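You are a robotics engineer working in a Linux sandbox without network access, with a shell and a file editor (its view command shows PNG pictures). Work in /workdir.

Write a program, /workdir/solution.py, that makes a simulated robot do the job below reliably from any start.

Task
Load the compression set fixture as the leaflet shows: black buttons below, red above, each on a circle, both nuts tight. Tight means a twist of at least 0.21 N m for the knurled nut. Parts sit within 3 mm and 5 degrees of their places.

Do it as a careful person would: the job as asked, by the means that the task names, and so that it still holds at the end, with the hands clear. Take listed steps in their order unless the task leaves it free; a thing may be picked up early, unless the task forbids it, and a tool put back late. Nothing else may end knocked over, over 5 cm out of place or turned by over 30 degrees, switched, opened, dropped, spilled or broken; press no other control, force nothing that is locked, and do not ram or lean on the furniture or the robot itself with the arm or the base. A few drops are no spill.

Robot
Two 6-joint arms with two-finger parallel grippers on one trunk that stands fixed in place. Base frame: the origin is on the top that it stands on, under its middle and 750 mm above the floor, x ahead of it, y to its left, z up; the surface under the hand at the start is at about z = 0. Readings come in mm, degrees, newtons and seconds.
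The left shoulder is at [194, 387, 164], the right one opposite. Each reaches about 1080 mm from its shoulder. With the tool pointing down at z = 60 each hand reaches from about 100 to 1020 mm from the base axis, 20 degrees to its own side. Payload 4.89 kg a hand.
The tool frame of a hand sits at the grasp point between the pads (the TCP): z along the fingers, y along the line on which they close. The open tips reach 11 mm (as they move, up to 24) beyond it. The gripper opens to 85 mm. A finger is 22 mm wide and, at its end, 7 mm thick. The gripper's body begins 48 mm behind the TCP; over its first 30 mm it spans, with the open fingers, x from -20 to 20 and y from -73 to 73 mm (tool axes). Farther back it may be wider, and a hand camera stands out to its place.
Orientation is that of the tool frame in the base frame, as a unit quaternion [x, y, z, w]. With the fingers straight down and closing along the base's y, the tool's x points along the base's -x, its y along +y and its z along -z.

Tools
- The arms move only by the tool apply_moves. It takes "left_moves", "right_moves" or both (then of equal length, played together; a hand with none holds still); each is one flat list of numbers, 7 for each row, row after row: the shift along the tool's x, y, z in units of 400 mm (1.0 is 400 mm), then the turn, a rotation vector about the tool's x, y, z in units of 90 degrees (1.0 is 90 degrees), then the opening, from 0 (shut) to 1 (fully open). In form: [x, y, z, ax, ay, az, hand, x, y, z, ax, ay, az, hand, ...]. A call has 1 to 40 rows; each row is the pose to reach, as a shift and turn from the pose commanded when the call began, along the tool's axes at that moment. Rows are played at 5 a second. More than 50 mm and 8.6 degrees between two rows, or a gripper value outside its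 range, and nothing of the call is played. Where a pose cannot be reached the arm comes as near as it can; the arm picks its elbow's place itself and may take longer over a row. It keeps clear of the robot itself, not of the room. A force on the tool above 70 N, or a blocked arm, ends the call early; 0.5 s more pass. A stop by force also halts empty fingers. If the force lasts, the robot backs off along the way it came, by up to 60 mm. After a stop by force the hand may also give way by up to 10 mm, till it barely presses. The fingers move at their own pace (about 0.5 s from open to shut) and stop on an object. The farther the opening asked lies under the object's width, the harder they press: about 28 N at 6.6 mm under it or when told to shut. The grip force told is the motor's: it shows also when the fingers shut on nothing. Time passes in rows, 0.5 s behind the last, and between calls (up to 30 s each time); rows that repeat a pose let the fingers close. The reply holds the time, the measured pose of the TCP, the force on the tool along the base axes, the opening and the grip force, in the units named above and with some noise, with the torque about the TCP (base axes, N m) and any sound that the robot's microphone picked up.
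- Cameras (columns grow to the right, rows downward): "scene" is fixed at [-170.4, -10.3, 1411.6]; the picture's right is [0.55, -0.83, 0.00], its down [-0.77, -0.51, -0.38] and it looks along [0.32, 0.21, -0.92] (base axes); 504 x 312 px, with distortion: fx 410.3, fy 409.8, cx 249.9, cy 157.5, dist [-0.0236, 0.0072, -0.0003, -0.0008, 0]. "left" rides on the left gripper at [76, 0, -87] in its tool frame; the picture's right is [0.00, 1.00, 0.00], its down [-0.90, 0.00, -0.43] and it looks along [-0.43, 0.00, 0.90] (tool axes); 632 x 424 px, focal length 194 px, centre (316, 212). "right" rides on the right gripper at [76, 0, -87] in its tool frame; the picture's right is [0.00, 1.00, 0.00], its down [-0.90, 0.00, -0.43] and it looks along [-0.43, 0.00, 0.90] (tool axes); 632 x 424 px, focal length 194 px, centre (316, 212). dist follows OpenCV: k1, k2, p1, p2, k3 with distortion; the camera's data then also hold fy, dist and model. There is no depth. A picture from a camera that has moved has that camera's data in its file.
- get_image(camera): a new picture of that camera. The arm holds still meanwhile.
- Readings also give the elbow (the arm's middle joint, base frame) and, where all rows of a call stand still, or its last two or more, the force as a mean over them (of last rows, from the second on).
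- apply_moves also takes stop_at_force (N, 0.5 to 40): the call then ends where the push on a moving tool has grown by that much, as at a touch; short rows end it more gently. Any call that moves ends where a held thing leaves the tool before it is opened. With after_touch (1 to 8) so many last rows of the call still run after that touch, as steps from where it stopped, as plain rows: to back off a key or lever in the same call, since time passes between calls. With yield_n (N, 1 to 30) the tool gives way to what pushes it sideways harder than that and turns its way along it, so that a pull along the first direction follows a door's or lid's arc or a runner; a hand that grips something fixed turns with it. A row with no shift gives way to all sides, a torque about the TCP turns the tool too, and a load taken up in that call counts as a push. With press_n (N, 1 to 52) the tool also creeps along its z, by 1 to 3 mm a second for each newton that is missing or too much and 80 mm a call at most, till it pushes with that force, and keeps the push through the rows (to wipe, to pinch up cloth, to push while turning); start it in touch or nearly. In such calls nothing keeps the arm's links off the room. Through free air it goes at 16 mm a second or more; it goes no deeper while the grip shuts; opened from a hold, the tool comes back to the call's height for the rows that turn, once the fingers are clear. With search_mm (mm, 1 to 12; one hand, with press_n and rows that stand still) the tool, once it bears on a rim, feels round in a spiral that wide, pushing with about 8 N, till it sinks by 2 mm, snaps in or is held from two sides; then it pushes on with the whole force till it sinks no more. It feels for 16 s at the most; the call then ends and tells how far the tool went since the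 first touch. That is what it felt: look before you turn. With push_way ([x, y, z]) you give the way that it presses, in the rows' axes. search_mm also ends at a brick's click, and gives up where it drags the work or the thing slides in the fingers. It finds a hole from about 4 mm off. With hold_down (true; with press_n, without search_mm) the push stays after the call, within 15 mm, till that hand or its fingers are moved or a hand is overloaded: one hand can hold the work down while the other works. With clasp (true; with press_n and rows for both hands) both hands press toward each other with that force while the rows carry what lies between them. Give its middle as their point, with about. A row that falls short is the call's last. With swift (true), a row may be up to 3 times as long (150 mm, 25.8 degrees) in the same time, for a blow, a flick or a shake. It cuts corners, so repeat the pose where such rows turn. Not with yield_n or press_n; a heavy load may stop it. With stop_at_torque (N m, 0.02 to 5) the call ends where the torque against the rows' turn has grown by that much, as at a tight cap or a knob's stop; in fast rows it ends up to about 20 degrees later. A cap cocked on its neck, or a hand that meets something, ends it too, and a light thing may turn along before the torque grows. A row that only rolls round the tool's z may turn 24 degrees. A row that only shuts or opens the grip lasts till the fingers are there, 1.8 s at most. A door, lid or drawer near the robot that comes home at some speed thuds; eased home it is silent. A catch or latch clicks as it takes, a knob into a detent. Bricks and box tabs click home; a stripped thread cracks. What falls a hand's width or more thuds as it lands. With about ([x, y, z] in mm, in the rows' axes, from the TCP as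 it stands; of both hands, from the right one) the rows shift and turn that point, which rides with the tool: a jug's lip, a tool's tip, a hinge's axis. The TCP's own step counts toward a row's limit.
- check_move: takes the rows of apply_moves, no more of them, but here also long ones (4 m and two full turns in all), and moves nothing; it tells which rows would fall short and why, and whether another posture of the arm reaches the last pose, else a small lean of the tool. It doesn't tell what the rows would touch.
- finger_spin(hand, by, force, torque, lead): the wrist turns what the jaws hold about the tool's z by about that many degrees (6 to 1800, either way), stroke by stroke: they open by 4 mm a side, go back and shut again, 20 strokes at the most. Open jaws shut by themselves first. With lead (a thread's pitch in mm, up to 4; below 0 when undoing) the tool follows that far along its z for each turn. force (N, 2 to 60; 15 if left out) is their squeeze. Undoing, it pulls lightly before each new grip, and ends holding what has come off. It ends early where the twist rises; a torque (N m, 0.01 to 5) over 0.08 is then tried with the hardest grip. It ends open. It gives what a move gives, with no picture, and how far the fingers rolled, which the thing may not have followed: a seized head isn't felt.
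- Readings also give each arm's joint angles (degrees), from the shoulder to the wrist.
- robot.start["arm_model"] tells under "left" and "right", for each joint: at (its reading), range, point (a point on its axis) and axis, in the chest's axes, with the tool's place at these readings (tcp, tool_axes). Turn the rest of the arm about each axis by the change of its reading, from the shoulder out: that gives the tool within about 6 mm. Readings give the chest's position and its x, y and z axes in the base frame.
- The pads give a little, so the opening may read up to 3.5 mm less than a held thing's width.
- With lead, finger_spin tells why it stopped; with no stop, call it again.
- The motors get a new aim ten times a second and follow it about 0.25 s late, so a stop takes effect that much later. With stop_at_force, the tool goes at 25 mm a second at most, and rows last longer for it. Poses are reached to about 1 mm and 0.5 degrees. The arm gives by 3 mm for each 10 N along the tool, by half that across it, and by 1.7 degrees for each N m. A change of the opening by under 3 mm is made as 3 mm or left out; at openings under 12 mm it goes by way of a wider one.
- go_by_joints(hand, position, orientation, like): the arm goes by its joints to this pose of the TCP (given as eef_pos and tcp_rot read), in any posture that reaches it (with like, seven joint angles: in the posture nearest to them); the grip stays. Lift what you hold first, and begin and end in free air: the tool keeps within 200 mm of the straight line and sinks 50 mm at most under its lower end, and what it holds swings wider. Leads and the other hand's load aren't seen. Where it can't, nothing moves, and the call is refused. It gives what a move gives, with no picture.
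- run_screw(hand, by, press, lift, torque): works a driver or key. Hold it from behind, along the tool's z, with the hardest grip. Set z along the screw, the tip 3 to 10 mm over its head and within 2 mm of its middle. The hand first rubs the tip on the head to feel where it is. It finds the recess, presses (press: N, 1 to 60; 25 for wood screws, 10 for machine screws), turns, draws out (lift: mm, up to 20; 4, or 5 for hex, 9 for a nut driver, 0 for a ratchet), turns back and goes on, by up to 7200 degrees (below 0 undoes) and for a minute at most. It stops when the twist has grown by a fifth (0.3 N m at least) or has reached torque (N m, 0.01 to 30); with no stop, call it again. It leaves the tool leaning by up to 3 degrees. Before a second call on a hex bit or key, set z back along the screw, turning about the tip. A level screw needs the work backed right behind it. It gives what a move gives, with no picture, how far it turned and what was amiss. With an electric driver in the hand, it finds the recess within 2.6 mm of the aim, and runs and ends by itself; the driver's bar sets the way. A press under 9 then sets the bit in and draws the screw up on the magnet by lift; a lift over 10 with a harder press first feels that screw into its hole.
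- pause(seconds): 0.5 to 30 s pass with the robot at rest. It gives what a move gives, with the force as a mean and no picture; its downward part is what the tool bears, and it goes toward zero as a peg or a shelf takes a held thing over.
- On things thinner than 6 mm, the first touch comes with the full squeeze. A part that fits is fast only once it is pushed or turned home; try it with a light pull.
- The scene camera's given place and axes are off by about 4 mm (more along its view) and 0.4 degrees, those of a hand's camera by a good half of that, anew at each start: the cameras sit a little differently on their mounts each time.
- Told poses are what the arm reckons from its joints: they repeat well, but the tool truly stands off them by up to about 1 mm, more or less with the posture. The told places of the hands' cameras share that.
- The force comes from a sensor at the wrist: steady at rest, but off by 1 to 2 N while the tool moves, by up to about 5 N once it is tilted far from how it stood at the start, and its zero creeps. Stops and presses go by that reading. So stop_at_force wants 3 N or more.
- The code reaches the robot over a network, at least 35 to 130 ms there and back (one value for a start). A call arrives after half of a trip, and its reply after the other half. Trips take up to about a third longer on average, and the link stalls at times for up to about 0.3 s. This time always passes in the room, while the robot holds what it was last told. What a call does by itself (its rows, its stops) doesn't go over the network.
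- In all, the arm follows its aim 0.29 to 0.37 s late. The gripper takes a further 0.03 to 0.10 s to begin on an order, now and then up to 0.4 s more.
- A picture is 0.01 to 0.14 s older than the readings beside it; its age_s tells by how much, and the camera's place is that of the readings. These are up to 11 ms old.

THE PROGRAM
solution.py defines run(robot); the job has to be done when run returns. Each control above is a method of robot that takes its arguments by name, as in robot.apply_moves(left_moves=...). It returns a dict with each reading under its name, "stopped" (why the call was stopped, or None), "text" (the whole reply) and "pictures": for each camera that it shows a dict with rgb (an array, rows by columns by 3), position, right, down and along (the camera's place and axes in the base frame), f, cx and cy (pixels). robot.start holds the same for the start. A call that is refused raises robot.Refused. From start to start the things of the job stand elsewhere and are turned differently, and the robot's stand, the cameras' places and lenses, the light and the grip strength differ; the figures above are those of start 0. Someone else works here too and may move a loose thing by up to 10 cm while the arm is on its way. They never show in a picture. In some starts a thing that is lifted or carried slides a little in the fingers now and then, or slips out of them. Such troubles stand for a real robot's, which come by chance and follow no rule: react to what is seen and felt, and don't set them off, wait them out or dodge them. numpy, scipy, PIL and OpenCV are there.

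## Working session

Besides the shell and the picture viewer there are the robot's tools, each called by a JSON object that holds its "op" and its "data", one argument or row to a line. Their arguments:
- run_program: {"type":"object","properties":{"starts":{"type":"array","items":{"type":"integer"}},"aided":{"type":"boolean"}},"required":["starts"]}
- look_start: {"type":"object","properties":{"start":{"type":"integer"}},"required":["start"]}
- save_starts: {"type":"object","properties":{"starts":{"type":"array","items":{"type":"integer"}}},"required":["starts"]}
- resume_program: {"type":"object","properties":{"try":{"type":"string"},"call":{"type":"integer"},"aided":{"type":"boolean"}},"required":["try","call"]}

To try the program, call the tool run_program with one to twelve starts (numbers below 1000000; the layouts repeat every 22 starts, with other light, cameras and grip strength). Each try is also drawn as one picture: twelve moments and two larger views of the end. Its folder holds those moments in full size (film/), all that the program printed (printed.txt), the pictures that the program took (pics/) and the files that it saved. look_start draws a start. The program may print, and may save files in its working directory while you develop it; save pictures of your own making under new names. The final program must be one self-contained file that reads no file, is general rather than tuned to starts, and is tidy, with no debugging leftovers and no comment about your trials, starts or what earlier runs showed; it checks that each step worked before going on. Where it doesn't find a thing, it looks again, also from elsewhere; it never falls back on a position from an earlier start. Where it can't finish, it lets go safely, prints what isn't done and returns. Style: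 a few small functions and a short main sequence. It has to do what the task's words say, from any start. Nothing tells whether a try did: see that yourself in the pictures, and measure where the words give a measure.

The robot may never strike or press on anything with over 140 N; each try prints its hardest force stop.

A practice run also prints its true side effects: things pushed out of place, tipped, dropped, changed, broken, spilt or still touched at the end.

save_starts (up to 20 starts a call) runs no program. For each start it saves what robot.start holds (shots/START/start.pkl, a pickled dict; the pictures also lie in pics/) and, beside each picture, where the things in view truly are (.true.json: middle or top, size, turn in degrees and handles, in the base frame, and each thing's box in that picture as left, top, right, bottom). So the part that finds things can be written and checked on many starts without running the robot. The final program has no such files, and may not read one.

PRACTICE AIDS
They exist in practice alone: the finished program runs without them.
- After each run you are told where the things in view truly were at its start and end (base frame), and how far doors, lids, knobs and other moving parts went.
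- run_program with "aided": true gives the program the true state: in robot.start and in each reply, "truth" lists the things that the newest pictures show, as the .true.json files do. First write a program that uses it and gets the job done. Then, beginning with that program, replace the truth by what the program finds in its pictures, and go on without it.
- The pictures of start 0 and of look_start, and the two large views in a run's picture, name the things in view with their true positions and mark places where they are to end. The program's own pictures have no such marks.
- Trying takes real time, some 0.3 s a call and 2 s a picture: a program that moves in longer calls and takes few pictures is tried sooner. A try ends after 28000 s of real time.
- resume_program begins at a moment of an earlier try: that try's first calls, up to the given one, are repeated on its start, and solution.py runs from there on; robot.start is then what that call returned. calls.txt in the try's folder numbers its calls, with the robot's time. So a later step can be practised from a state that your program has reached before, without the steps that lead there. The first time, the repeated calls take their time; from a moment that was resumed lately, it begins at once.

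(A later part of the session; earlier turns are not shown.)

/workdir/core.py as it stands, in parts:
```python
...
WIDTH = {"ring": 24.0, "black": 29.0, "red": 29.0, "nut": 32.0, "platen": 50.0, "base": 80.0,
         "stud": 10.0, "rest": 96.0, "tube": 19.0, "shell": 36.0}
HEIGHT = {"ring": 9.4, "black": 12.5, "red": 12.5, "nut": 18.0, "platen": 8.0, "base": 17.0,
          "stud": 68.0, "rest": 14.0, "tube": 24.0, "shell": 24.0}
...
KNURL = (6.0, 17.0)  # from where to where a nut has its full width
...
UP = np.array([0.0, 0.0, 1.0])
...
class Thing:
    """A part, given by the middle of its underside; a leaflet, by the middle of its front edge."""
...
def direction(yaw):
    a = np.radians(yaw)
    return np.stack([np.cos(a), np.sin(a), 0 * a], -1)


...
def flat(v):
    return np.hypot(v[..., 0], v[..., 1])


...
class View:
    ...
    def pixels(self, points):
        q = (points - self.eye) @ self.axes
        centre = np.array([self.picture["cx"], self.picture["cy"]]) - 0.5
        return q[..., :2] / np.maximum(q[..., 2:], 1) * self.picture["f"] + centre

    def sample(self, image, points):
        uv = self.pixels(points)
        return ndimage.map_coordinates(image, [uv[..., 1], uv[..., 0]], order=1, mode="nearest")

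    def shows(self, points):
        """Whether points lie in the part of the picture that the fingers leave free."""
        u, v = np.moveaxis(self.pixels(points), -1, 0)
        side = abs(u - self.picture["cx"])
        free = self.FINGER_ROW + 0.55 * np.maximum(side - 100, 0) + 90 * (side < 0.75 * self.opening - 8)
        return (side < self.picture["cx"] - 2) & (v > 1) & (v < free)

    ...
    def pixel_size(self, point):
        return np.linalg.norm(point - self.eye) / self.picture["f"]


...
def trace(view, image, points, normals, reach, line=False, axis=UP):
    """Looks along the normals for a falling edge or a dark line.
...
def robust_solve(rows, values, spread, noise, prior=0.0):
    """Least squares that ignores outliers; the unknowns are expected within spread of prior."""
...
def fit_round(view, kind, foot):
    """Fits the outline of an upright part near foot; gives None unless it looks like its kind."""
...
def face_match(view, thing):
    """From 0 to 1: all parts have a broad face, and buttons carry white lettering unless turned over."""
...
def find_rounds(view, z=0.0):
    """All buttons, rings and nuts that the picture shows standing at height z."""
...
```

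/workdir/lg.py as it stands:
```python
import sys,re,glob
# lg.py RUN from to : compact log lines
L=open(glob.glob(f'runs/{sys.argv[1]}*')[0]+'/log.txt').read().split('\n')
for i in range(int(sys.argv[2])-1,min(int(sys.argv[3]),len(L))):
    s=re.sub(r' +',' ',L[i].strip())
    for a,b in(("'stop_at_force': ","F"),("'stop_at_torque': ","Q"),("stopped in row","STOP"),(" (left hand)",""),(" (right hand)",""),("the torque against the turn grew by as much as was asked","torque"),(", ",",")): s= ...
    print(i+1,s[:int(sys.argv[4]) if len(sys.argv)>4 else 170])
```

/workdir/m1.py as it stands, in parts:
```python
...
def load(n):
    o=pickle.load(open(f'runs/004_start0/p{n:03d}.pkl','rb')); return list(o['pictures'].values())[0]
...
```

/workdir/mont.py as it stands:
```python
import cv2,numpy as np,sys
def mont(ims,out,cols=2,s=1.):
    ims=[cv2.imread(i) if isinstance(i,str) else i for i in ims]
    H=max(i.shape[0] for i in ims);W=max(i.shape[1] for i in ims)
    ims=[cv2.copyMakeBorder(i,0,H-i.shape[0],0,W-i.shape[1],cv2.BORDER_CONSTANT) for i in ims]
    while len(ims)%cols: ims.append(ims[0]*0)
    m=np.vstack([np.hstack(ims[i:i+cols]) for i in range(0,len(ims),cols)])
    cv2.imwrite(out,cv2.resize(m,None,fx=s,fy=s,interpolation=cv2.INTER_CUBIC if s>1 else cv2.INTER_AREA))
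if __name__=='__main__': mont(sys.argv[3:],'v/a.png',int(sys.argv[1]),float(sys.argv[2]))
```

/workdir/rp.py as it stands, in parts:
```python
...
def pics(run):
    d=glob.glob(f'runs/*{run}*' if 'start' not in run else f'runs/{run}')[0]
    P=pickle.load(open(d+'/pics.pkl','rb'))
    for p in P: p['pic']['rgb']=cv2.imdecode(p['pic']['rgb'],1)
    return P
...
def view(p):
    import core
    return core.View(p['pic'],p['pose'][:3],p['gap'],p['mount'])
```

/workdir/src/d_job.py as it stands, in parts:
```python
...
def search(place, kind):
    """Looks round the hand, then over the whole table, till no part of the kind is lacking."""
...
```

```bash
cd /workdir && python3 lg.py 037_start62 366 480 150 | cut -c1-150 | grep -v 'check ' | cut -c1-130; python3 lg.py 037_start62 690 720 150 | cut -c1-110
```

```text
366 > see_fixture -> base[290.3 345.33 0. ]y90.2
367 < inspect None
368 < deliver None
369 > fetch (ring,76.00,37.50)
370 > reaches ring[290. 421.33 37.5 ]y90.2 right (-12.00,0.00)
371 > park left
372 #249 t379 l20 [216.8,788.0,295.6] [89.1 11. -0.2] F [0.0,0.0,-0.3] T [-0.01,-0.01,0.02] w 34.6 0.0
373 #250 t383 l20 [-350.0,667.9,432.3] [165.1 0.1 0.2] F [-0.3,0.3,0.0] T [-0.06,-0.04,0.01] w 34.6 0.0
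374 < park True
375 < reaches True
376 > hover right list6
377 #253 t387 r14 [428.4,108.2,240.1] [96.3 -6.9 -0.1] F [0.5,0.6,0.8] T [-0.1,0.07,0.01] w 35.2 0.0
378 #254 t391 r14 [196.8,385.8,105.7] [164.9 -12. 0.1] F [0.0,1.6,1.0] T [-0.23,-0.02,0.09] w 35.2 0.1
379 < hover [180.77 390.63 27.24 165. -12. 0. ]
380 > look_closely right ring[178.93 391.13 0. ]y0.0
381 #255 pic 48
382 !! TROUBLE a ring is not where it was
383 > regroup
384 #256 t394 r4 [196.9,385.8,105.7] [164.8 -12. 0.2] F [0.0,1.3,1.2] T [-0.21,-0.03,0.08] w 46.1 0.1
385 #257 t395 r4 [210.0,382.4,168.9] [164.8 -12. 0.2] F [-0.1,1.2,0.6] T [-0.16,0.0,0.04] w 46.1 0.1
386 #258 pic 49
387 < regroup None
388 > fetch (ring,76.00,37.50)
389 > reaches ring[290. 421.33 37.5 ]y90.2 right (-12.00,0.00) -> True
390 > hover right list7
391 #261 t399 r6 [196.9,386.1,105.0] [165. -12. -0.4] F [0.3,1.6,1.1] T [-0.24,0.02,0.08] w 35.2 0.1
392 < hover [181.14 390.02 27.24 165. -12. 0. ]
393 > look_closely right ring[179.29 390.52 0. ]y0.0
394 #262 pic 50
395 !! TROUBLE a ring is not where it was
396 > regroup
397 #263 t401 r4 [196.9,386.1,105.0] [165. -12. -0.4] F [0.0,1.3,1.1] T [-0.19,-0.01,0.08] w 46.1 0.1
398 #264 t403 r4 [210.0,382.8,168.8] [165. -12. -0.4] F [0.1,1.2,0.5] T [-0.17,0.02,0.05] w 46.1 0.0
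399 #265 pic 51
400 < regroup None
401 > fetch (ring,76.00,37.50)
402 > reaches ring[290. 421.33 37.5 ]y90.2 right (-12.00,0.00) -> True
403 > hover right list7
404 #268 t407 r6 [197.6,385.2,105.4] [165.4 -12. 0.1] F [0.0,1.5,0.9] T [-0.22,-0.02,0.07] w 35.2 0.0
405 < hover [181.03 390.35 27.24 165. -12. 0. ]
406 > look_closely right ring[179.19 390.84 0. ]y0.0
407 #269 pic 52
408 !! TROUBLE a ring is not where it was
409 > regroup
410 #270 t409 r4 [197.6,385.2,105.4] [165.4 -12. 0.1] F [0.3,1.0,1.1] T [-0.15,0.02,0.07] w 46.1 0.1
411 #271 t411 r4 [210.3,381.8,168.5] [165.4 -12. 0.1] F [0.0,1.3,0.0] T [-0.19,0.01,0.04] w 46.1 0.1
412 #272 pic 53
413 < regroup None
414 > fetch (ring,76.00,37.50)
415 > reaches ring[290. 421.33 37.5 ]y90.2 right (-24.00,0.00) -> True
416 > hover right ([182.96 389.68 27.87 165. -24. 0. ],[182.56 388.72 27.87 150. -24. 0. ],[181.92 387.88 27.87 135. -24. 0. ],[18
417 #275 t415 r6 [214.2,381.4,101.3] [164.8 -23.9 -0.2] F [-0.2,1.5,1.3] T [-0.19,-0.07,0.12] w 35.2 0.0
418 < hover [182.96 389.68 27.87 165. -24. 0. ]
419 > look_closely right ring[179.08 390.72 0. ]y0.0
420 #276 pic 54
421 !! TROUBLE a ring is not where it was
422 > regroup
423 #277 t418 r4 [214.2,381.4,101.4] [164.8 -23.9 -0.2] F [-0.2,1.6,1.2] T [-0.19,-0.07,0.11] w 46.1 0.0
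424 #278 t419 r4 [241.6,374.0,164.0] [164.8 -23.9 -0.2] F [-0.6,1.9,0.6] T [-0.25,-0.09,0.11] w 46.1 0.0
425 #279 pic 55
426 < regroup None
427 > fetch (ring,76.00,37.50)
428 > search ring
429 #280 pic 56
430 #282 t425 r18 [252.8,417.2,120.1] [74.9 0.2 0.1] F [0.2,1.2,1.2] T [-0.19,0.03,0.02] w 46.1 0.0
431 #283 pic 57
432 < search None
433 > reaches ring[290. 421.33 37.5 ]y90.2 right (0.00,0.00) -> True
434 > hover right ([178.6 390.94 25.47 150. 0. 0. ],[178.6 390.94 25.47 165. 0. 0. ],[178.6 390.94 25.47 180. 0. 0. ])
444 < hover None
445 > reaches ring[290. 421.33 37.5 ]y90.2 right (-24.00,0.00) -> True
446 > hover right ([182.47 389.9 27.87 165. -24. 0. ],[182.07 388.93 27.87 150. -24. 0. ],[181.44 388.1 27.87 135. -24. 0. ],[180.
447 #296 t432 r19 [213.7,381.6,100.1] [164.9 -23.8 -0.1] F [0.0,1.7,1.1] T [-0.25,-0.04,0.14] w 35.2 0.0
448 < hover [182.47 389.9 27.87 165. -24. 0. ]
449 > look_closely right ring[178.6 390.94 0. ]y0.0
450 #297 pic 58
451 !! TROUBLE a ring is not where it was
452 > regroup
453 #298 t435 r4 [213.7,381.6,100.1] [164.9 -23.8 -0.1] F [-0.2,1.8,1.1] T [-0.25,-0.08,0.14] w 46.1 0.0
454 #299 t436 r4 [241.8,374.6,164.3] [164.9 -23.8 -0.1] F [-0.2,1.7,0.6] T [-0.22,-0.04,0.11] w 46.1 0.1
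455 #300 pic 59
456 < regroup None
457 > fetch (ring,76.00,37.50)
458 > search ring
459 #301 pic 60
460 #303 t442 r18 [253.2,417.6,120.0] [75. 0.1 0.4] F [0.3,0.8,0.8] T [-0.14,0.05,0.03] w 46.1 0.1
461 #304 pic 61
462 < search None
463 > reaches ring[290. 421.33 37.5 ]y90.2 right (0.00,0.00) -> True
464 > hover right ([178.59 390.82 25.47 150. 0. 0. ],[178.59 390.82 25.47 165. 0. 0. ],[178.59 390.82 25.47 180. 0. 0. ])
474 < hover None
475 > reaches ring[290. 421.33 37.5 ]y90.2 right (36.00,0.00) -> True
476 > hover right list6
477 #317 t450 r21 [231.4,376.5,92.4] [-15. 35.6 0.1] F [-0.2,1.9,1.2] T [-0.22,-0.08,0.19] w 35.2 0.0
478 < hover [185.95 388.85 27.36 -15. 36. 0. ]
479 > look_closely right ring[178.59 390.82 0. ]y0.0
480 #318 pic 62
690 > search nut
691 #440 pic 85
692 #442 t653 l17 [335.9,345.3,120.4] [-0.1 0.2 0.1] F [-0.6,0.6,0.5] T [-0.13,-0.07,0.03] w 61.4 0.1
693 #443 pic 86
694 < search None
695 > reaches nut[291.04 269.13 66. ]y90.0 left (0.00,0.00) -> True
696 > hover left list8
697 #446 t658 l11 [215.4,165.6,104.6] [-0.1 -0.1 0. ] F [-0.5,0.1,0.9] T [-0.04,-0.08,0.01] w 43.5 0.0
698 < hover [215.69 166.29 24.97 0. 0. 0. ]
699 > look_closely left nut[215.69 166.29 0. ]y0.0
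700 #447 pic 87
701 < look_closely nut[215.61 166.48 0. ]y0.0
702 > hover left ([215.61 166.48 24.97 0. 0. 0. ]) -> [215.61 166.48 24.97 0. 0. 0. ]
703 #448 t660 l4 [215.5,166.9,50.4] [-0.1 -0.2 0. ] F [-0.3,0.0,0.9] T [-0.03,-0.03,0.04] w 43.5 0.1
704 #449 t662 l8 {F8} [216.2,166.7,25.2] [-0.1 -0.1 0.1] F [-0.4,0.5,1.0] T [-0.11,-0.08,0.01] w 43.5 0.0
705 #450 t664 l4 [216.1,166.7,25.3] [ 0.5 -0.2 -0. ] F [-0.5,0.8,1.5] T [-0.15,-0.07,0.0] w 31.4 27.7
706 #451 t665 l4 [215.9,166.0,105.1] [-0.2 0.1 -0.1] F [0.0,0.3,-0.3] T [-0.06,-0.01,0.0] w 31.4 28.1
707 < fetch (left,(0.00,0.00))
708 > deliver (nut,-76.00,66.00) left (0.00,0.00)
709 > hover left list19 14.00
710 #453 t669 l15 [291.5,269.4,171.2] [74.9 -0.2 0.3] F [-0.6,0.2,-0.4] T [-0.04,-0.08,0.02] w 31.4 28.0
711 < hover [291.17 269.6 91.3 75.04 -0.23 -0. ]
712 #454 pic 88
713 > see_fixture -> False
714 #456 t674 l17 [334.2,333.7,119.8] [-15.1 -0.2 0.1] F [-0.5,0.2,-0.4] T [-0.06,-0.07,0.0] w 31.4 28.4
715 #457 pic 89
716 > see_fixture -> base[290.75 345.39 0. ]y90.0
717 > hover left list19 14.00
718 #459 t678 l17 [291.8,270.0,171.5] [75. -0. 0.3] F [-0.1,0.7,0.0] T [-0.13,-0.01,0.01] w 31.4 27.7
719 < hover [290.91 269.86 91.3 75.03 -0.23 -0. ]
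720 > start_nut left nut[290.79 269.39 66. ]y90.0 [290.91 269.86 91.3 75.03 -0.23 -0. ]
```

```bash
cd /workdir && python3 rp.py 037_start62 crop 4 1.5 48 49 54 55 56 57 58 62; cat > t24.py <<'E'
from rp import *; import core; from core import *
np.set_printoptions(suppress=True,precision=2,linewidth=200)
P=pics(sys.argv[1]); at=np.r_[float(sys.argv[2]),float(sys.argv[3]),0]
for i in map(int,sys.argv[4:]):
    v=view(P[i]); print(i,[(k,f.foot[:2],round(f.score,2)) for k in v.likeness if (f:=fit_round(v,k,at))], [(f.kind,f.foot[:2].round()) for f in find_rounds(v) if flat(f.foot-at)<30])
E
python3 t24.py 037_start62 178.6 391 48 49 54 55 56 57 58 62
```

```text
48 [] []
49 [('ring', array([179.29, 390.52]), np.float64(0.21))] [('ring', array([179., 391.]))]
54 [] []
55 [] []
56 [] []
57 [('ring', array([178.6 , 390.94]), np.float64(0.38))] [('ring', array([179., 391.]))]
58 [] []
62 [('ring', array([179.17, 390.41]), np.float64(0.43)), ('tube', array([181.05, 389.81]), np.float64(0.12))] [('ring', array([179., 390.]))]
```

View /workdir/v/a.png

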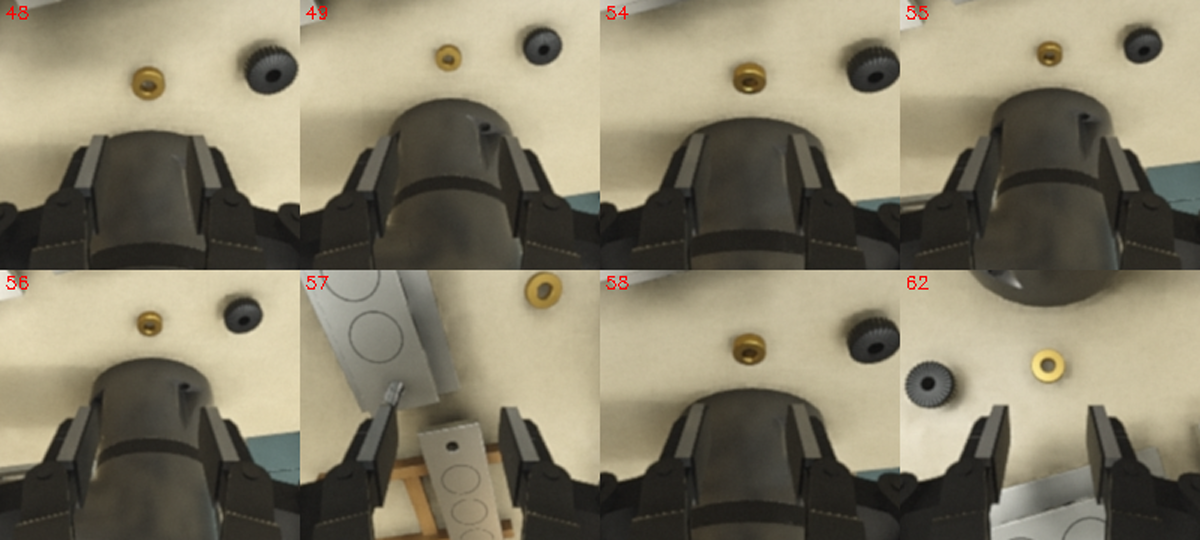

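```bash
cd /workdir && cat > t25.py <<'E'
from rp import *; import core; from core import *
np.set_printoptions(suppress=True,precision=2,linewidth=200)
def dbg(view, kind, foot):
    normals = direction(np.arange(0, 360, 7.5)); pixel = view.pixel_size(foot)
    radius = WIDTH[kind] / 2 - 0.4 * pixel
    low, high = KNURL if kind == "nut" else (0, HEIGHT[kind])
    for reach in (8, 4, 1.5 + 1.5 * pixel):
        points = foot + radius * normals
        points[:, 2] += np.where(np.sum((points - view.eye) * normals, 1) > 0, high, low)
        offset, contrast, _ = trace(view, view.likeness[kind], points, normals, reach)
        seen = (contrast > 0.025) & view.shows(points)
        x, miss = robust_solve(np.c_[normals[:, :2], np.ones(len(normals))][seen], offset[seen], [9, 9, 0.3], 0.5)
        foot = foot + [x[0], x[1], 0]
    return foot[:2],'support',round(np.sum(miss < 0.4 + 0.4 * pixel) / len(normals),2),'dr',round(x[2],2),'lim',round(.6+.25*pixel,2),'face',face_match(view,Thing(kind,foot)),offset.round(1)
P=pics(sys.argv[1]); at=np.r_[float(sys.argv[2]),float(sys.argv[3]),0]; ims=[]
for i in map(int,sys.argv[4:]):
    v=view(P[i]); print(i,*dbg(v,'ring',at)[:-1]); u,w=v.pixels(at+5*UP).round().astype(int); s=np.s_[w-18:w+18,u-18:u+18]
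    r,g,b=np.moveaxis(v.picture['rgb'].astype(np.float32)+12,-1,0); red=np.log(r/g/np.median((r/g)[:228]))
    for im in (v.picture['rgb'][s][...,::-1], v.likeness['ring'][s], v.yellow[s], 2*red[s]):
        ims.append(im.copy() if im.ndim==3 else np.repeat((np.clip(im,0,1)*255).astype(np.uint8)[...,None],3,2))
mont(ims,'v/a.png',8,4)
E
python3 t25.py 037_start62 178.6 391 48 49 54 55 58 62
```

```text
48 [179.17 390.41] support 1.0 dr -0.87 lim 0.87 face True
49 [179.29 390.52] support 1.0 dr -0.81 lim 0.95 face True
54 [180.21 390.29] support 1.0 dr -1.1 lim 0.87 face True
55 [179.52 390.41] support 1.0 dr -1.04 lim 0.95 face True
58 [180.07 390.36] support 1.0 dr -1.07 lim 0.87 face True
62 [179.17 390.41] support 1.0 dr 0.23 lim 0.88 face True
```

View /workdir/v/a.png

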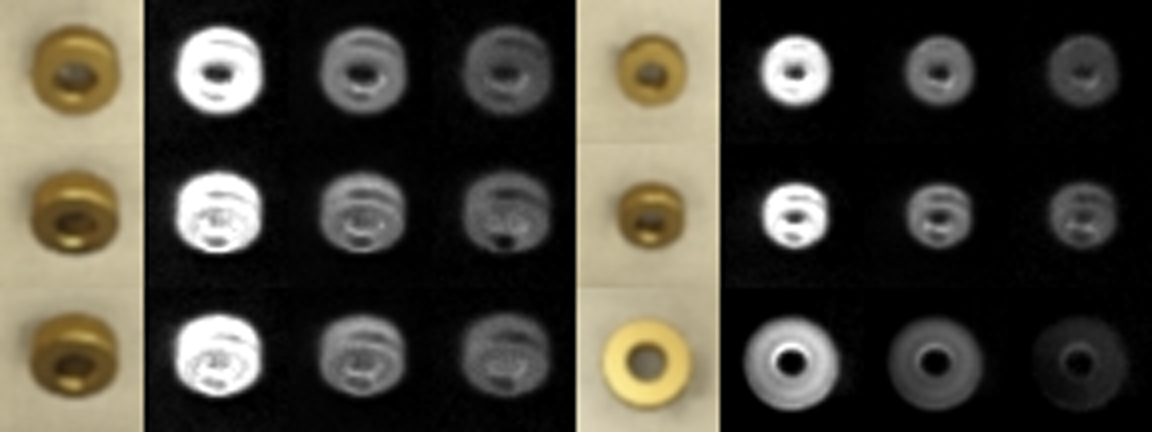

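```bash
cd /workdir && cat > t26.py <<'E'
from rp import *; import core; from core import *
import pickle
def dbg(view, kind, foot):
    normals = direction(np.arange(0, 360, 7.5)); pixel = view.pixel_size(foot)
    radius = WIDTH[kind] / 2 - 0.4 * pixel
    low, high = KNURL if kind == "nut" else (0, HEIGHT[kind])
    for reach in (8, 4, 1.5 + 1.5 * pixel):
        points = foot + radius * normals
        points[:, 2] += np.where(np.sum((points - view.eye) * normals, 1) > 0, high, low)
        offset, contrast, _ = trace(view, view.likeness[kind], points, normals, reach)
        seen = (contrast > 0.025) & view.shows(points)
        x, miss = robust_solve(np.c_[normals[:, :2], np.ones(len(normals))][seen], offset[seen], [9, 9, 0.3], 0.5)
        foot = foot + [x[0], x[1], 0]
    return foot,np.sum(miss < 0.4 + 0.4 * pixel) / len(normals),x[2],pixel,float(face_match(view,Thing(kind,foot)))
N={'spacer ring':('ring','tube'),'inner tube':('tube','ring'),'set button':('black','nut'),'knurled nut':('nut','black','shell'),'outer shell':('shell','nut','black')}
R=[]
for d in sorted(glob.glob('runs/02[56]_*')+glob.glob('runs/03[5-9]_*')):
    run=d[5:]
    for i,p in enumerate(pics(run)):
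        v=view(p)
        for t in p['truth'] or []:
            if t['name'] not in N: continue
            c=np.array(t['centre']); ks=N[t['name']]; foot=c*[1,1,0]
            if c[2]>HEIGHT[ks[0]]/2+2 or not v.shows(foot+18*direction(np.arange(0,360,45))).all() or flat(foot-v.eye)>max(v.eye[2],185): continue
            if ks[0]=='black' and np.median(v.sample(v.likeness['red'],foot+12*UP+11*direction(np.arange(0,360,30))))>.3: ks=('red',)
            for k in ks:
                f,s,dr,px,face=dbg(v,k,foot); R.append((run,i,ks[0],k,s,dr,px,face,flat(f-foot),p['stack'][-1][0] if p['stack'] else '',flat(foot-v.eye)/v.eye[2]))
pickle.dump(R,open('fits.pkl','wb'))
E
time python3 t26.py; cat > t27.py <<'E'
import pickle,numpy as np
np.set_printoptions(suppress=True,precision=2,linewidth=200)
R=pickle.load(open('fits.pkl','rb'))
for pair in sorted({r[2:4] for r in R}):
  for lo,hi in((0,1.3),(1.3,3)):
    A=np.array([r[4:9] for r in R if r[2:4]==pair and lo<r[6]<=hi])
    if not len(A): continue
    g=(A[:,0]>.68)&(A[:,3]>0); ok=g&(abs(A[:,1])<.6+.25*A[:,2])
    print(pair,(lo,hi),len(A),'shape ok',g.sum(),'pass',ok.sum(),'dr',np.percentile(A[g,1],[0,1,5,50,95,99,100]) if g.any() else '')
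E
python3 t27.py
```

```text
('black', 'black') (0, 1.3) 237 shape ok 235 pass 234 dr [-0.91 -0.62 -0.48 -0.11  0.22  0.37  0.5 ]
('black', 'black') (1.3, 3) 465 shape ok 461 pass 456 dr [-1.1  -1.03 -0.74 -0.19  0.25  0.4   0.58]
('black', 'nut') (0, 1.3) 237 shape ok 0 pass 0 dr 
('black', 'nut') (1.3, 3) 465 shape ok 0 pass 0 dr 
('nut', 'black') (0, 1.3) 237 shape ok 213 pass 7 dr [0.75 0.81 0.9  1.25 1.54 1.68 1.83]
('nut', 'black') (1.3, 3) 673 shape ok 616 pass 152 dr [0.09 0.43 0.74 1.17 1.52 1.81 2.07]
('nut', 'nut') (0, 1.3) 237 shape ok 232 pass 232 dr [-0.53 -0.52 -0.41 -0.04  0.2   0.36  0.53]
('nut', 'nut') (1.3, 3) 673 shape ok 667 pass 666 dr [-1.   -0.65 -0.47 -0.03  0.32  0.49  0.65]
('nut', 'shell') (0, 1.3) 237 shape ok 9 pass 0 dr [-2.1  -2.09 -2.05 -1.44 -1.2  -1.18 -1.17]
('nut', 'shell') (1.3, 3) 673 shape ok 43 pass 4 dr [-2.32 -2.31 -2.27 -1.67 -0.81 -0.69 -0.67]
('red', 'red') (0, 1.3) 456 shape ok 454 pass 448 dr [-1.05 -0.92 -0.8  -0.36  0.04  0.19  0.41]
('red', 'red') (1.3, 3) 736 shape ok 736 pass 690 dr [-1.45 -1.21 -1.03 -0.51  0.06  0.27  0.5 ]
('ring', 'ring') (0, 1.3) 431 shape ok 385 pass 376 dr [-1.1  -0.97 -0.7  -0.09  0.4   0.64  0.78]
('ring', 'ring') (1.3, 3) 705 shape ok 651 pass 635 dr [-1.48 -1.1  -0.87 -0.1   0.66  1.02  1.23]
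('ring', 'tube') (0, 1.3) 431 shape ok 117 pass 98 dr [-0.51 -0.48 -0.44  0.05  1.13  1.46  1.51]
('ring', 'tube') (1.3, 3) 705 shape ok 139 pass 119 dr [-1.04 -0.73 -0.56  0.02  1.77  2.26  2.54]
('shell', 'black') (0, 1.3) 11 shape ok 0 pass 0 dr 
('shell', 'black') (1.3, 3) 45 shape ok 0 pass 0 dr 
('shell', 'nut') (0, 1.3) 11 shape ok 3 pass 0 dr [2.13 2.13 2.14 2.17 2.2  2.2  2.2 ]
('shell', 'nut') (1.3, 3) 45 shape ok 1 pass 0 dr [2.14 2.14 2.14 2.14 2.14 2.14 2.14]
('shell', 'shell') (0, 1.3) 11 shape ok 11 pass 11 dr [-0.45 -0.45 -0.43 -0.18 -0.03 -0.02 -0.02]
('shell', 'shell') (1.3, 3) 45 shape ok 45 pass 45 dr [-1.09 -1.07 -0.92 -0.58 -0.12 -0.01  0.04]
('tube', 'ring') (0, 1.3) 13 shape ok 0 pass 0 dr 
('tube', 'ring') (1.3, 3) 34 shape ok 15 pass 7 dr [-1.6  -1.59 -1.54 -1.03 -0.28 -0.01  0.06]
('tube', 'tube') (0, 1.3) 13 shape ok 11 pass 11 dr [-0.61 -0.59 -0.52 -0.19 -0.11 -0.1  -0.1 ]
('tube', 'tube') (1.3, 3) 34 shape ok 30 pass 24 dr [-1.49 -1.39 -1.14 -0.88 -0.21  0.01  0.07]
real	0m43.110s
user	0m41.312s
sys	0m1.815s
```

```bash
cd /workdir && cat > t28.py <<'E'
from rp import *; import core; from core import *
import pickle,collections
R=pickle.load(open('fits.pkl','rb'))
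bad=[r for r in R if r[2:4]==('ring','ring') and r[6]<1.3 and not(r[4]>.68 and r[7]>0)]
print(collections.Counter((r[0],r[9],r[4]>.68,r[7]>0) for r in bad))
ims=[]; last=None
for run,i in sorted({r[:2] for r in bad}):
    if run!=last: P=pics(run); last=run
    p=P[i]; v=view(p)
    for t in p['truth']:
        c=np.array(t['centre'])*[1,1,0]
        if t['name']=='spacer ring' and t['centre'][2]<7 and v.pixel_size(c)<1.3 and v.shows(c+18*direction(np.arange(0,360,45))).all() and flat(c-v.eye)<185 and not fit_round(v,'ring',c):
            u,w=v.pixels(c+5*UP).round().astype(int); im=cv2.copyMakeBorder(v.picture['rgb'],30,30,30,30,0)[w+10:w+50,u+10:u+50,::-1].copy(); ims.append(im)
mont(ims[:60],'v/a.png',12,2.5)
E
python3 t28.py; grep -h "F \[" runs/03[5-7]*/log.txt | python3 -c "
import sys,re,collections
c=collections.Counter()
for l in sys.stdin:
    m=re.search(r' w (\S+) (\S+)',l)
    if m and float(m[2])>8: c[round(float(m[1])*2)/2]+=1
print(sorted(c.items()))"
```

```text
Counter({('036_start49', 'inspect', np.True_, False): 3, ('035_start44', 'calibrate', np.False_, False): 2, ('035_start46', 'calibrate', np.False_, False): 2, ('036_start49', 'calibrate', np.False_, False): 2, ('036_start49', 'deliver', np.False_, False): 2, ('036_start49', 'inspect', np.False_, False): 2, ('036_start49', 'deliver', np.True_, False): 2, ('036_start54', 'calibrate', np.True_, False): 2, ('037_start65', 'calibrate', np.False_, False): 2, ('025_start39', 'look_closely', np.False_, False): 1, ('025_start39', 'look_closely', np.True_, False): 1, ('025_start41', 'regroup', np.False_, False): 1, ('025_start41', 'search', np.False_, False): 1, ('026_start34', 'look_closely', np.False_, False): 1, ('026_start50', 'calibrate', np.True_, False): 1, ('026_start50', 'deliver', np.True_, False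): 1, ('026_start50', 'inspect', np.True_, False): 1, ('026_start67', 'calibrate', np.False_, False): 1, ('035_start44', 'deliver', np.False_, False): 1, ('035_start44', 'inspect', np.False_, False): 1, ('035_start89', 'calibrate', np.False_, False): 1, ('036_start49', 'see_held_platen', np.True_, False): 1, ('036_start53', 'look_closely', np.True_, False): 1, ('036_start53', 'deliver', np.False_, False): 1, ('036_start53', 'deliver', np.True_, False): 1, ('036_start53', 'inspect', np.False_, False): 1, ('036_start54', 'calibrate', np.False_, False): 1, ('036_start54', 'deliver', np.False_, False): 1, ('036_start54', 'inspect', np.True_, False): 1, ('036_start58', 'calibrate', np.True_, False): 1, ('036_start58', 'look_closely', np.False_, False): 1, ('037_start60', 'deliver', np.True_, False): 1, ('037_start60', 'inspect', np.True_, False): 1, ('037_start60', 'look_closely', np.False_, False): 1, ('037_start65', 'deliver', np.False_, False): 1, ('037_start65', 'look_closely', np.True_, False): 1})
[(0.0, 636), (23.0, 134), (23.5, 135), (24.0, 173), (27.0, 11), (27.5, 412), (28.0, 209), (30.5, 66), (31.0, 254), (31.5, 289), (32.0, 156), (50.0, 351)]
```

View /workdir/v/a.png

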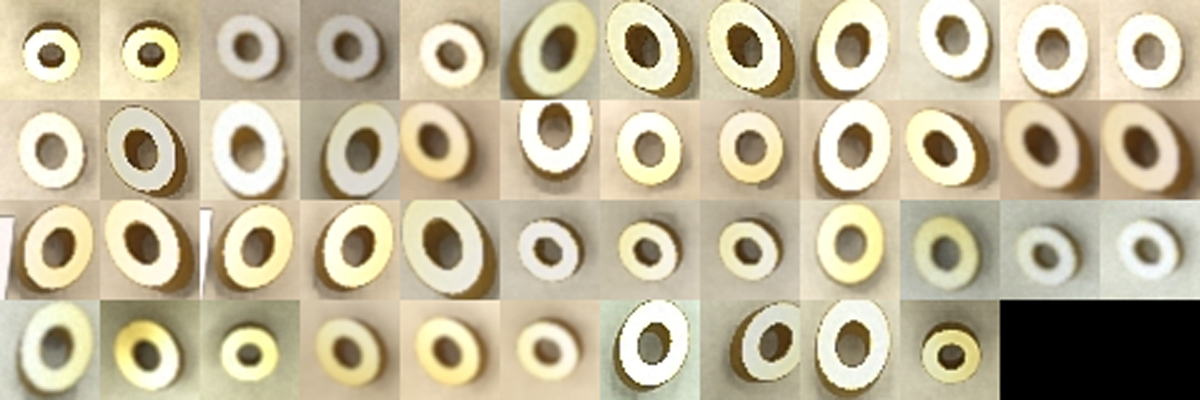

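```bash
cd /workdir && python3 lg.py 037_start60 548 690 150 | grep -v 'check ' | cut -c1-135 | sed 's/ STOP.*/ STOP/' | awk 'NR<50 || NR>66'
```

```text
548 < hover [290.16 246.7 66.53 89.27 -0.27 0.22]
549 #337 pic 65
550 > see_fixture -> False
551 #339 t536 l17 [335.0,245.1,120.1] [-0.6 0. 0.1] F [0.2,-0.1,-5.6] T [0.03,0.03,0.01] w 50.0 24.6
552 #340 pic 66
553 > see_fixture -> False
554 #342 t541 l18 [291.0,292.3,119.6] [88.7 0.3 -0. ] F [0.5,-0.7,-5.3] T [0.11,0.07,0.02] w 50.0 25.1
555 #343 pic 67
556 > see_fixture -> False
557 > hover left ([290.16 246.7 66.53 89.27 -0.27 0.22],[290.03 246.44 66.53 -90.73 -0.27 0.22]) 30.00
558 #345 t544 l6 [291.0,245.9,146.6] [89.5 -0.2 0.4] F [0.1,0.0,-5.6] T [0.0,0.02,-0.01] w 50.0 24.7
559 < hover [290.16 246.7 66.53 89.27 -0.27 0.22]
560 > see_held_platen left
561 #346 pic 68
562 held [ 0.27 -0.07 16.52] [89.68 0.05 0.1 ]
563 < see_held_platen None
564 > thread_on left platen[290.1 246.57 50. ]y89.5 [290.12 246.76 66.52 89.29 -0.29 0.31]
565 #347 t545 l4 [289.7,247.4,96.5] [89.5 -0.2 0.4] F [0.3,-0.1,-5.4] T [0.01,0.03,0.01] w 50.0 25.0
566 #348 t549 l20 {F6} [290.2,246.6,84.6] [89. -0.4 0.1] F [0.2,0.0,-5.1] T [0.0,0.02,0.0] w 50.0 24.9 STOP
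567 #349 t551 l9 {F6} [290.7,246.2,84.0] [88.9 -0.4 0.1] F [-0.1,-0.3,-5.6] T [0.06,-0.02,0.03] w 50.0 24.4 STOP
568 #350 t552 l3 [289.8,247.2,87.9] [89.6 -0.2 0.5] F [0.3,-0.3,-5.7] T [0.05,0.04,-0.02] w 50.0 25.2
569 #351 t554 l12 {F6} [290.4,245.8,83.4] [89.7 0.2 0.5] F [-0.5,-3.4,-6.7] T [-0.08,0.04,0.06] w 50.0 24.8 STOP
570 #352 t556 l7 {F6} [290.2,245.8,83.0] [89.5 0.2 0.3] F [-0.4,-4.2,-4.5] T [0.04,0.09,0.07] w 50.0 24.6 STOP
571 #353 t557 l3 [290.8,245.9,86.2] [89. -0.9 0.3] F [0.9,-12.3,-9.0] T [0.1,-0.02,0.08] w 50.0 25.2
572 #354 t559 l10 {F6} [290.8,246.0,83.6] [89. -0.2 0.2] F [0.5,-6.7,-5.8] T [-0.09,-0.02,0.06] w 50.0 24.5 STOP
573 #355 t560 l8 {F6} [290.8,246.0,83.7] [89. -0.2 0.2] F [1.0,-7.0,-6.0] T [-0.07,0.0,0.09] w 50.0 25.2 STOP
574 #356 t561 l3 [290.3,246.0,86.9] [89.5 -0.3 0.5] F [-0.4,-12.1,-6.3] T [-0.18,0.04,-0.04] w 50.0 24.8
575 #357 t564 l11 {F6} [291.2,246.6,83.7] [89. 0.1 0.2] F [0.8,-7.3,-5.9] T [0.0,0.05,0.05] w 50.0 25.0 STOP
576 #358 t565 l8 {F6} [291.2,246.6,84.1] [89.1 -0.3 0.3] F [0.3,-7.2,-5.1] T [-0.04,0.0,0.03] w 50.0 24.4 STOP
577 #359 t566 l3 [290.8,247.4,85.7] [89.5 -0.6 0.3] F [-0.7,-15.8,-8.7] T [-0.07,0.03,-0.05] w 50.0 24.4
578 #360 t568 l10 {F6} [291.3,247.6,83.9] [89.1 0.3 0.3] F [0.0,-1.9,-5.7] T [0.1,-0.04,0.03] w 50.0 25.0 STOP
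579 #361 t570 l8 {F6} [291.4,247.5,81.6] [89.2 -0.4 0.6] F [1.0,-1.3,-5.6] T [0.1,-0.01,0.07] w 50.0 25.0 STOP
580 #362 t572 l3 [290.1,247.4,86.9] [89.5 -0. -0.2] F [2.9,-3.7,-7.2] T [0.06,-0.02,0.21] w 50.0 25.0
581 #363 t573 l11 {F6} [290.2,247.5,85.9] [89.4 0.2 0.1] F [1.4,-1.8,-5.5] T [-0.06,-0.08,0.16] w 50.0 25.0 STOP
582 #364 t575 l10 {F6} [290.1,247.4,83.2] [89.8 -0.2 0.2] F [3.7,-3.3,-5.7] T [-0.08,-0.02,0.26] w 50.0 24.5 STOP
583 #365 t576 l3 [289.6,246.9,87.6] [89.5 -0.8 0.2] F [6.6,-6.4,-7.7] T [0.1,-0.11,0.5] w 50.0 24.8
584 #366 t579 l12 {F6} [288.9,247.3,83.6] [89.7 -0.4 -0.1] F [5.6,-1.6,-7.0] T [0.05,-0.04,0.42] w 50.0 24.7 STOP
585 #367 t580 l8 {F6} [289.3,247.2,82.2] [89.5 -0.3 0.2] F [5.7,-1.1,-6.4] T [0.07,-0.06,0.4] w 50.0 24.5 STOP
586 #368 t582 l3 [289.3,246.8,87.4] [89. -0.3 0.8] F [9.2,1.0,-8.0] T [0.21,-0.13,0.68] w 50.0 25.1
587 #369 t584 l11 {F6} [289.6,246.5,85.0] [88.7 -0.2 0.7] F [3.7,1.4,-6.7] T [0.13,-0.07,0.3] w 50.0 24.8 STOP
588 #370 t585 l9 {F6} [289.7,246.5,83.5] [88.9 -0.2 0.4] F [3.4,1.5,-6.6] T [0.14,-0.07,0.27] w 50.0 24.9 STOP
589 #371 t586 l3 [288.3,245.3,88.3] [88.7 -0.2 0.5] F [0.3,-0.4,-5.6] T [0.07,0.05,0.01] w 50.0 25.0
590 #372 t589 l13 {F6} [289.6,245.4,85.4] [88.7 0.1 0.6] F [-0.5,-0.2,-5.7] T [0.03,-0.08,0.01] w 50.0 24.5 STOP
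591 #373 t590 l9 {F6} [289.6,245.3,85.5] [89.2 -0.3 0.3] F [0.2,-0.5,-5.3] T [0.06,0.03,0.02] w 50.0 24.8 STOP
592 #374 t591 l3 [292.2,246.8,88.2] [89.2 -0.3 0.3] F [0.1,-0.3,-5.6] T [0.05,0.0,0.01] w 50.0 24.8
593 #375 t594 l12 {F6} [292.2,247.1,85.3] [89.2 -0.3 0.3] F [-0.1,-0.1,-5.4] T [0.03,-0.05,0.01] w 50.0 24.9 STOP
594 #376 t595 l9 {F6} [292.1,247.1,85.2] [89.2 -0.3 0.3] F [-0.1,-0.2,-5.3] T [0.04,-0.04,0.01] w 50.0 24.6 STOP
595 #377 t596 l3 [292.7,247.8,88.2] [89.7 -0.3 0.3] F [0.0,0.1,-5.3] T [-0.01,0.0,0.01] w 50.0 24.6
596 #378 t598 l12 {F6} [292.4,248.2,85.4] [89.6 -0.3 0.5] F [0.1,0.0,-5.2] T [0.02,0.02,0.0] w 50.0 25.0 STOP
614 #396 t627 l12 {F6} [290.9,244.6,85.4] [89.6 0. 0.2] F [0.1,0.0,-5.1] T [0.01,0.01,0.01] w 50.0 24.9 STOP
615 #397 t628 l9 {F6} [290.7,244.7,85.4] [89.6 0. 0.2] F [-0.1,-0.1,-5.2] T [0.03,-0.02,0.01] w 50.0 24.8 STOP
616 #398 t630 l3 [292.2,244.9,88.2] [89. -0.8 0.2] F [-0.1,-0.1,-5.5] T [0.02,-0.02,-0.01] w 50.0 25.3
617 #399 t632 l12 {F6} [292.1,244.8,85.1] [89. -0.2 0.6] F [0.2,0.0,-5.5] T [0.03,0.03,0.01] w 50.0 24.9 STOP
618 #400 t633 l9 {F6} [292.6,245.3,85.1] [89. -0.2 0.6] F [0.3,-0.1,-5.3] T [0.02,0.04,0.01] w 50.0 24.6 STOP
619 !! TROUBLE a platen does not go on its stud
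620 > regroup
621 #401 t636 l10 {F25} [292.1,245.5,124.9] [89. -0.2 0.6] F [-0.1,0.0,-5.8] T [0.0,-0.03,0.01] w 50.0 24.8
622 > set_aside left
623 > hover left ([305.79 507.98 30.59 101.78 -0.29 0.31],[305.82 507.6 30.59 -78.22 -0.29 0.31])
624 #403 t639 l11 [305.4,507.0,111.5] [102.1 -0.5 0.1] F [0.1,-0.2,-5.6] T [0.03,0.01,0.02] w 50.0 24.5
625 < hover [305.79 507.98 30.59 101.78 -0.29 0.31]
626 > see_held_platen left
627 #404 pic 69
628 held [ 1.39 -0.05 17.46] [102.09 -0.2 0.03]
629 < see_held_platen None
630 #405 t641 l4 [305.6,509.3,53.6] [101.6 0. -0.2] F [0.2,-0.3,-5.6] T [0.04,0.02,0.02] w 50.0 25.1
631 > lower left [305.52 509.06 31.54 101.95 -0.3 0.08]
632 #406 t643 l5 {F8} [305.3,509.2,43.0] [102.1 -0.4 0.2] F [0.0,-0.4,-5.5] T [0.05,0.01,0.02] w 50.0 25.1
633 #407 t646 l13 {F5} [305.8,508.4,32.0] [102.1 -0.3 0.1] F [0.0,-0.2,-5.6] T [0.04,-0.01,0.02] w 50.0 24.8 STOP
634 < lower None
635 #408 t647 l4 [305.8,508.5,32.0] [102.1 -0.3 0.1] F [0.3,0.1,-0.1] T [0.0,0.04,0.01] w 61.6 0.0
636 #409 t649 l4 [305.7,508.4,111.8] [102.1 -0.2 0.1] F [0.3,0.0,-0.3] T [-0.01,0.03,0.0] w 61.6 0.1
637 < set_aside None
638 #410 pic 70
639 < regroup None
640 > fetch (platen,0.00,50.00)
641 > reaches platen[290.1 246.57 50. ]y89.5 left (0.00,0.00) -> True
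642 > hover left ([306.23 507.54 36.69 102.01 0. 0. ],[306.23 507.54 36.69 -77.99 0. 0. ]) -> [306.23 507.54 36.69 102.01 0. 0. ]
643 > look_closely left platen[306.23 507.54 13.93]y102.0
644 #412 pic 71
645 < look_closely platen[306.2 507.52 13.9 ]y102.0
646 > hover left ([306.2 507.52 30.16 102.03 0. 0. ]) -> [306.2 507.52 30.16 102.03 0. 0. ]
647 #413 t652 l4 [306.4,507.6,56.6] [102.1 -0.3 0.1] F [-0.1,-0.3,0.3] T [0.04,-0.02,0.02] w 61.6 0.1
648 #414 t654 l8 {F8} [306.4,508.0,29.6] [102.1 0.2 -0.1] F [0.6,0.0,0.2] T [0.0,0.08,0.02] w 61.6 0.1
649 #415 t656 l4 [306.3,507.9,29.6] [102.1 0.2 -0.1] F [-0.4,-1.1,2.0] T [0.09,-0.1,0.08] w 50.0 25.2
650 #416 t657 l4 [305.8,507.1,110.5] [102.1 0.2 -0.1] F [-0.1,-0.1,-5.5] T [0.03,-0.02,0.0] w 50.0 25.1
651 < fetch (left,(0.00,0.00))
652 > deliver (platen,0.00,50.00) left (0.00,0.00)
653 > hover left ([290.06 246.92 65.7 89.52 0.18 -0.14],[290.14 246.22 65.7 -90.48 0.18 -0.14]) 30.00
654 #418 t660 l11 [288.8,247.9,144.7] [89.4 0. 0.2] F [0.1,-0.2,-5.5] T [0.03,0.01,0.02] w 50.0 25.0
655 < hover [290.06 246.92 65.7 89.52 0.18 -0.14]
656 #419 pic 72
657 > see_fixture -> False
658 #421 t665 l17 [335.8,245.7,120.3] [-0.5 -0.2 -0.2] F [0.2,0.1,-5.6] T [-0.02,0.01,0.03] w 50.0 25.0
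659 #422 pic 73
660 > see_fixture -> False
661 #424 t670 l18 [290.6,291.6,119.6] [89.4 -0.2 -0.1] F [0.1,0.1,-5.6] T [0.01,0.0,0.03] w 50.0 25.1
662 #425 pic 74
663 > see_fixture -> False
664 > hover left ([290.06 246.92 65.7 89.52 0.18 -0.14],[290.14 246.22 65.7 -90.48 0.18 -0.14]) 30.00
665 #427 t673 l6 [289.2,247.1,146.6] [89.4 0.3 -0. ] F [-0.2,0.0,-5.1] T [0.0,-0.03,0.0] w 50.0 25.6
666 < hover [290.06 246.92 65.7 89.52 0.18 -0.14]
667 > see_held_platen left
668 #428 pic 75
669 held [ 0.38 -0.05 20.51] [89.29 0.31 -0.02]
670 < see_held_platen None
671 > thread_on left platen[290.1 246.57 50. ]y89.5 [290.06 246.96 70.51 89.52 0.01 0.02]
672 #429 t674 l4 [290.4,247.0,100.2] [89.4 -0.2 -0.1] F [-0.1,-0.2,-5.3] T [0.02,-0.03,0.02] w 50.0 25.5
673 #430 t678 l20 {F6} [290.1,247.5,88.2] [89.5 -0.2 0.3] F [0.2,-0.5,-5.3] T [0.07,0.04,0.03] w 50.0 25.3 STOP
674 #431 t680 l8 {F6} [290.2,247.7,88.5] [89.5 0.2 -0.1] F [0.2,-0.4,-5.4] T [0.09,0.03,0.02] w 50.0 25.3 STOP
675 #432 t681 l3 [290.0,246.2,91.1] [89.4 0.2 -0.1] F [0.1,-0.2,-5.4] T [0.05,0.02,0.02] w 50.0 25.3
676 #433 t684 l11 {F6} [290.3,246.4,84.8] [89.6 -0.6 0.4] F [-0.2,-0.3,-5.4] T [-0.02,-0.01,-0.02] w 50.0 25.7 STOP
677 #434 t685 l5 {F6} [290.2,246.5,83.6] [89.6 -0.2 0. ] F [0.3,-0.1,-5.5] T [0.04,0.04,0.0] w 50.0 25.1
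678 > lower left [290.2 246.5 70.51 89.52 0.01 0.02]
679 #435 t687 l3 {F8} [290.0,246.8,81.7] [89.6 -0.2 0. ] F [0.2,-0.1,-5.7] T [0.03,0.03,0.02] w 50.0 25.8
680 #436 t689 l13 {F5} [290.0,246.7,71.7] [89.6 0.3 -0.3] F [0.3,-0.1,-4.8] T [-0.01,0.03,0.01] w 50.0 25.6 STOP
681 < lower None
682 < thread_on None
683 #437 t691 l4 [290.5,247.0,71.4] [89.7 0.6 -0. ] F [-0.2,-0.3,0.4] T [0.02,-0.04,0.01] w 61.6 0.1
684 #438 t692 l4 [290.2,247.4,151.1] [89.6 0.4 0.1] F [0.1,0.0,-0.3] T [0.0,0.0,0.0] w 61.6 0.0
685 > inspect left ()
686 #439 pic 76
687 > see_fixture -> base[289.95 246.02 0. ]y89.5
688 < inspect None
689 < deliver None
690 > fetch (nut,-76.00,66.00)
```

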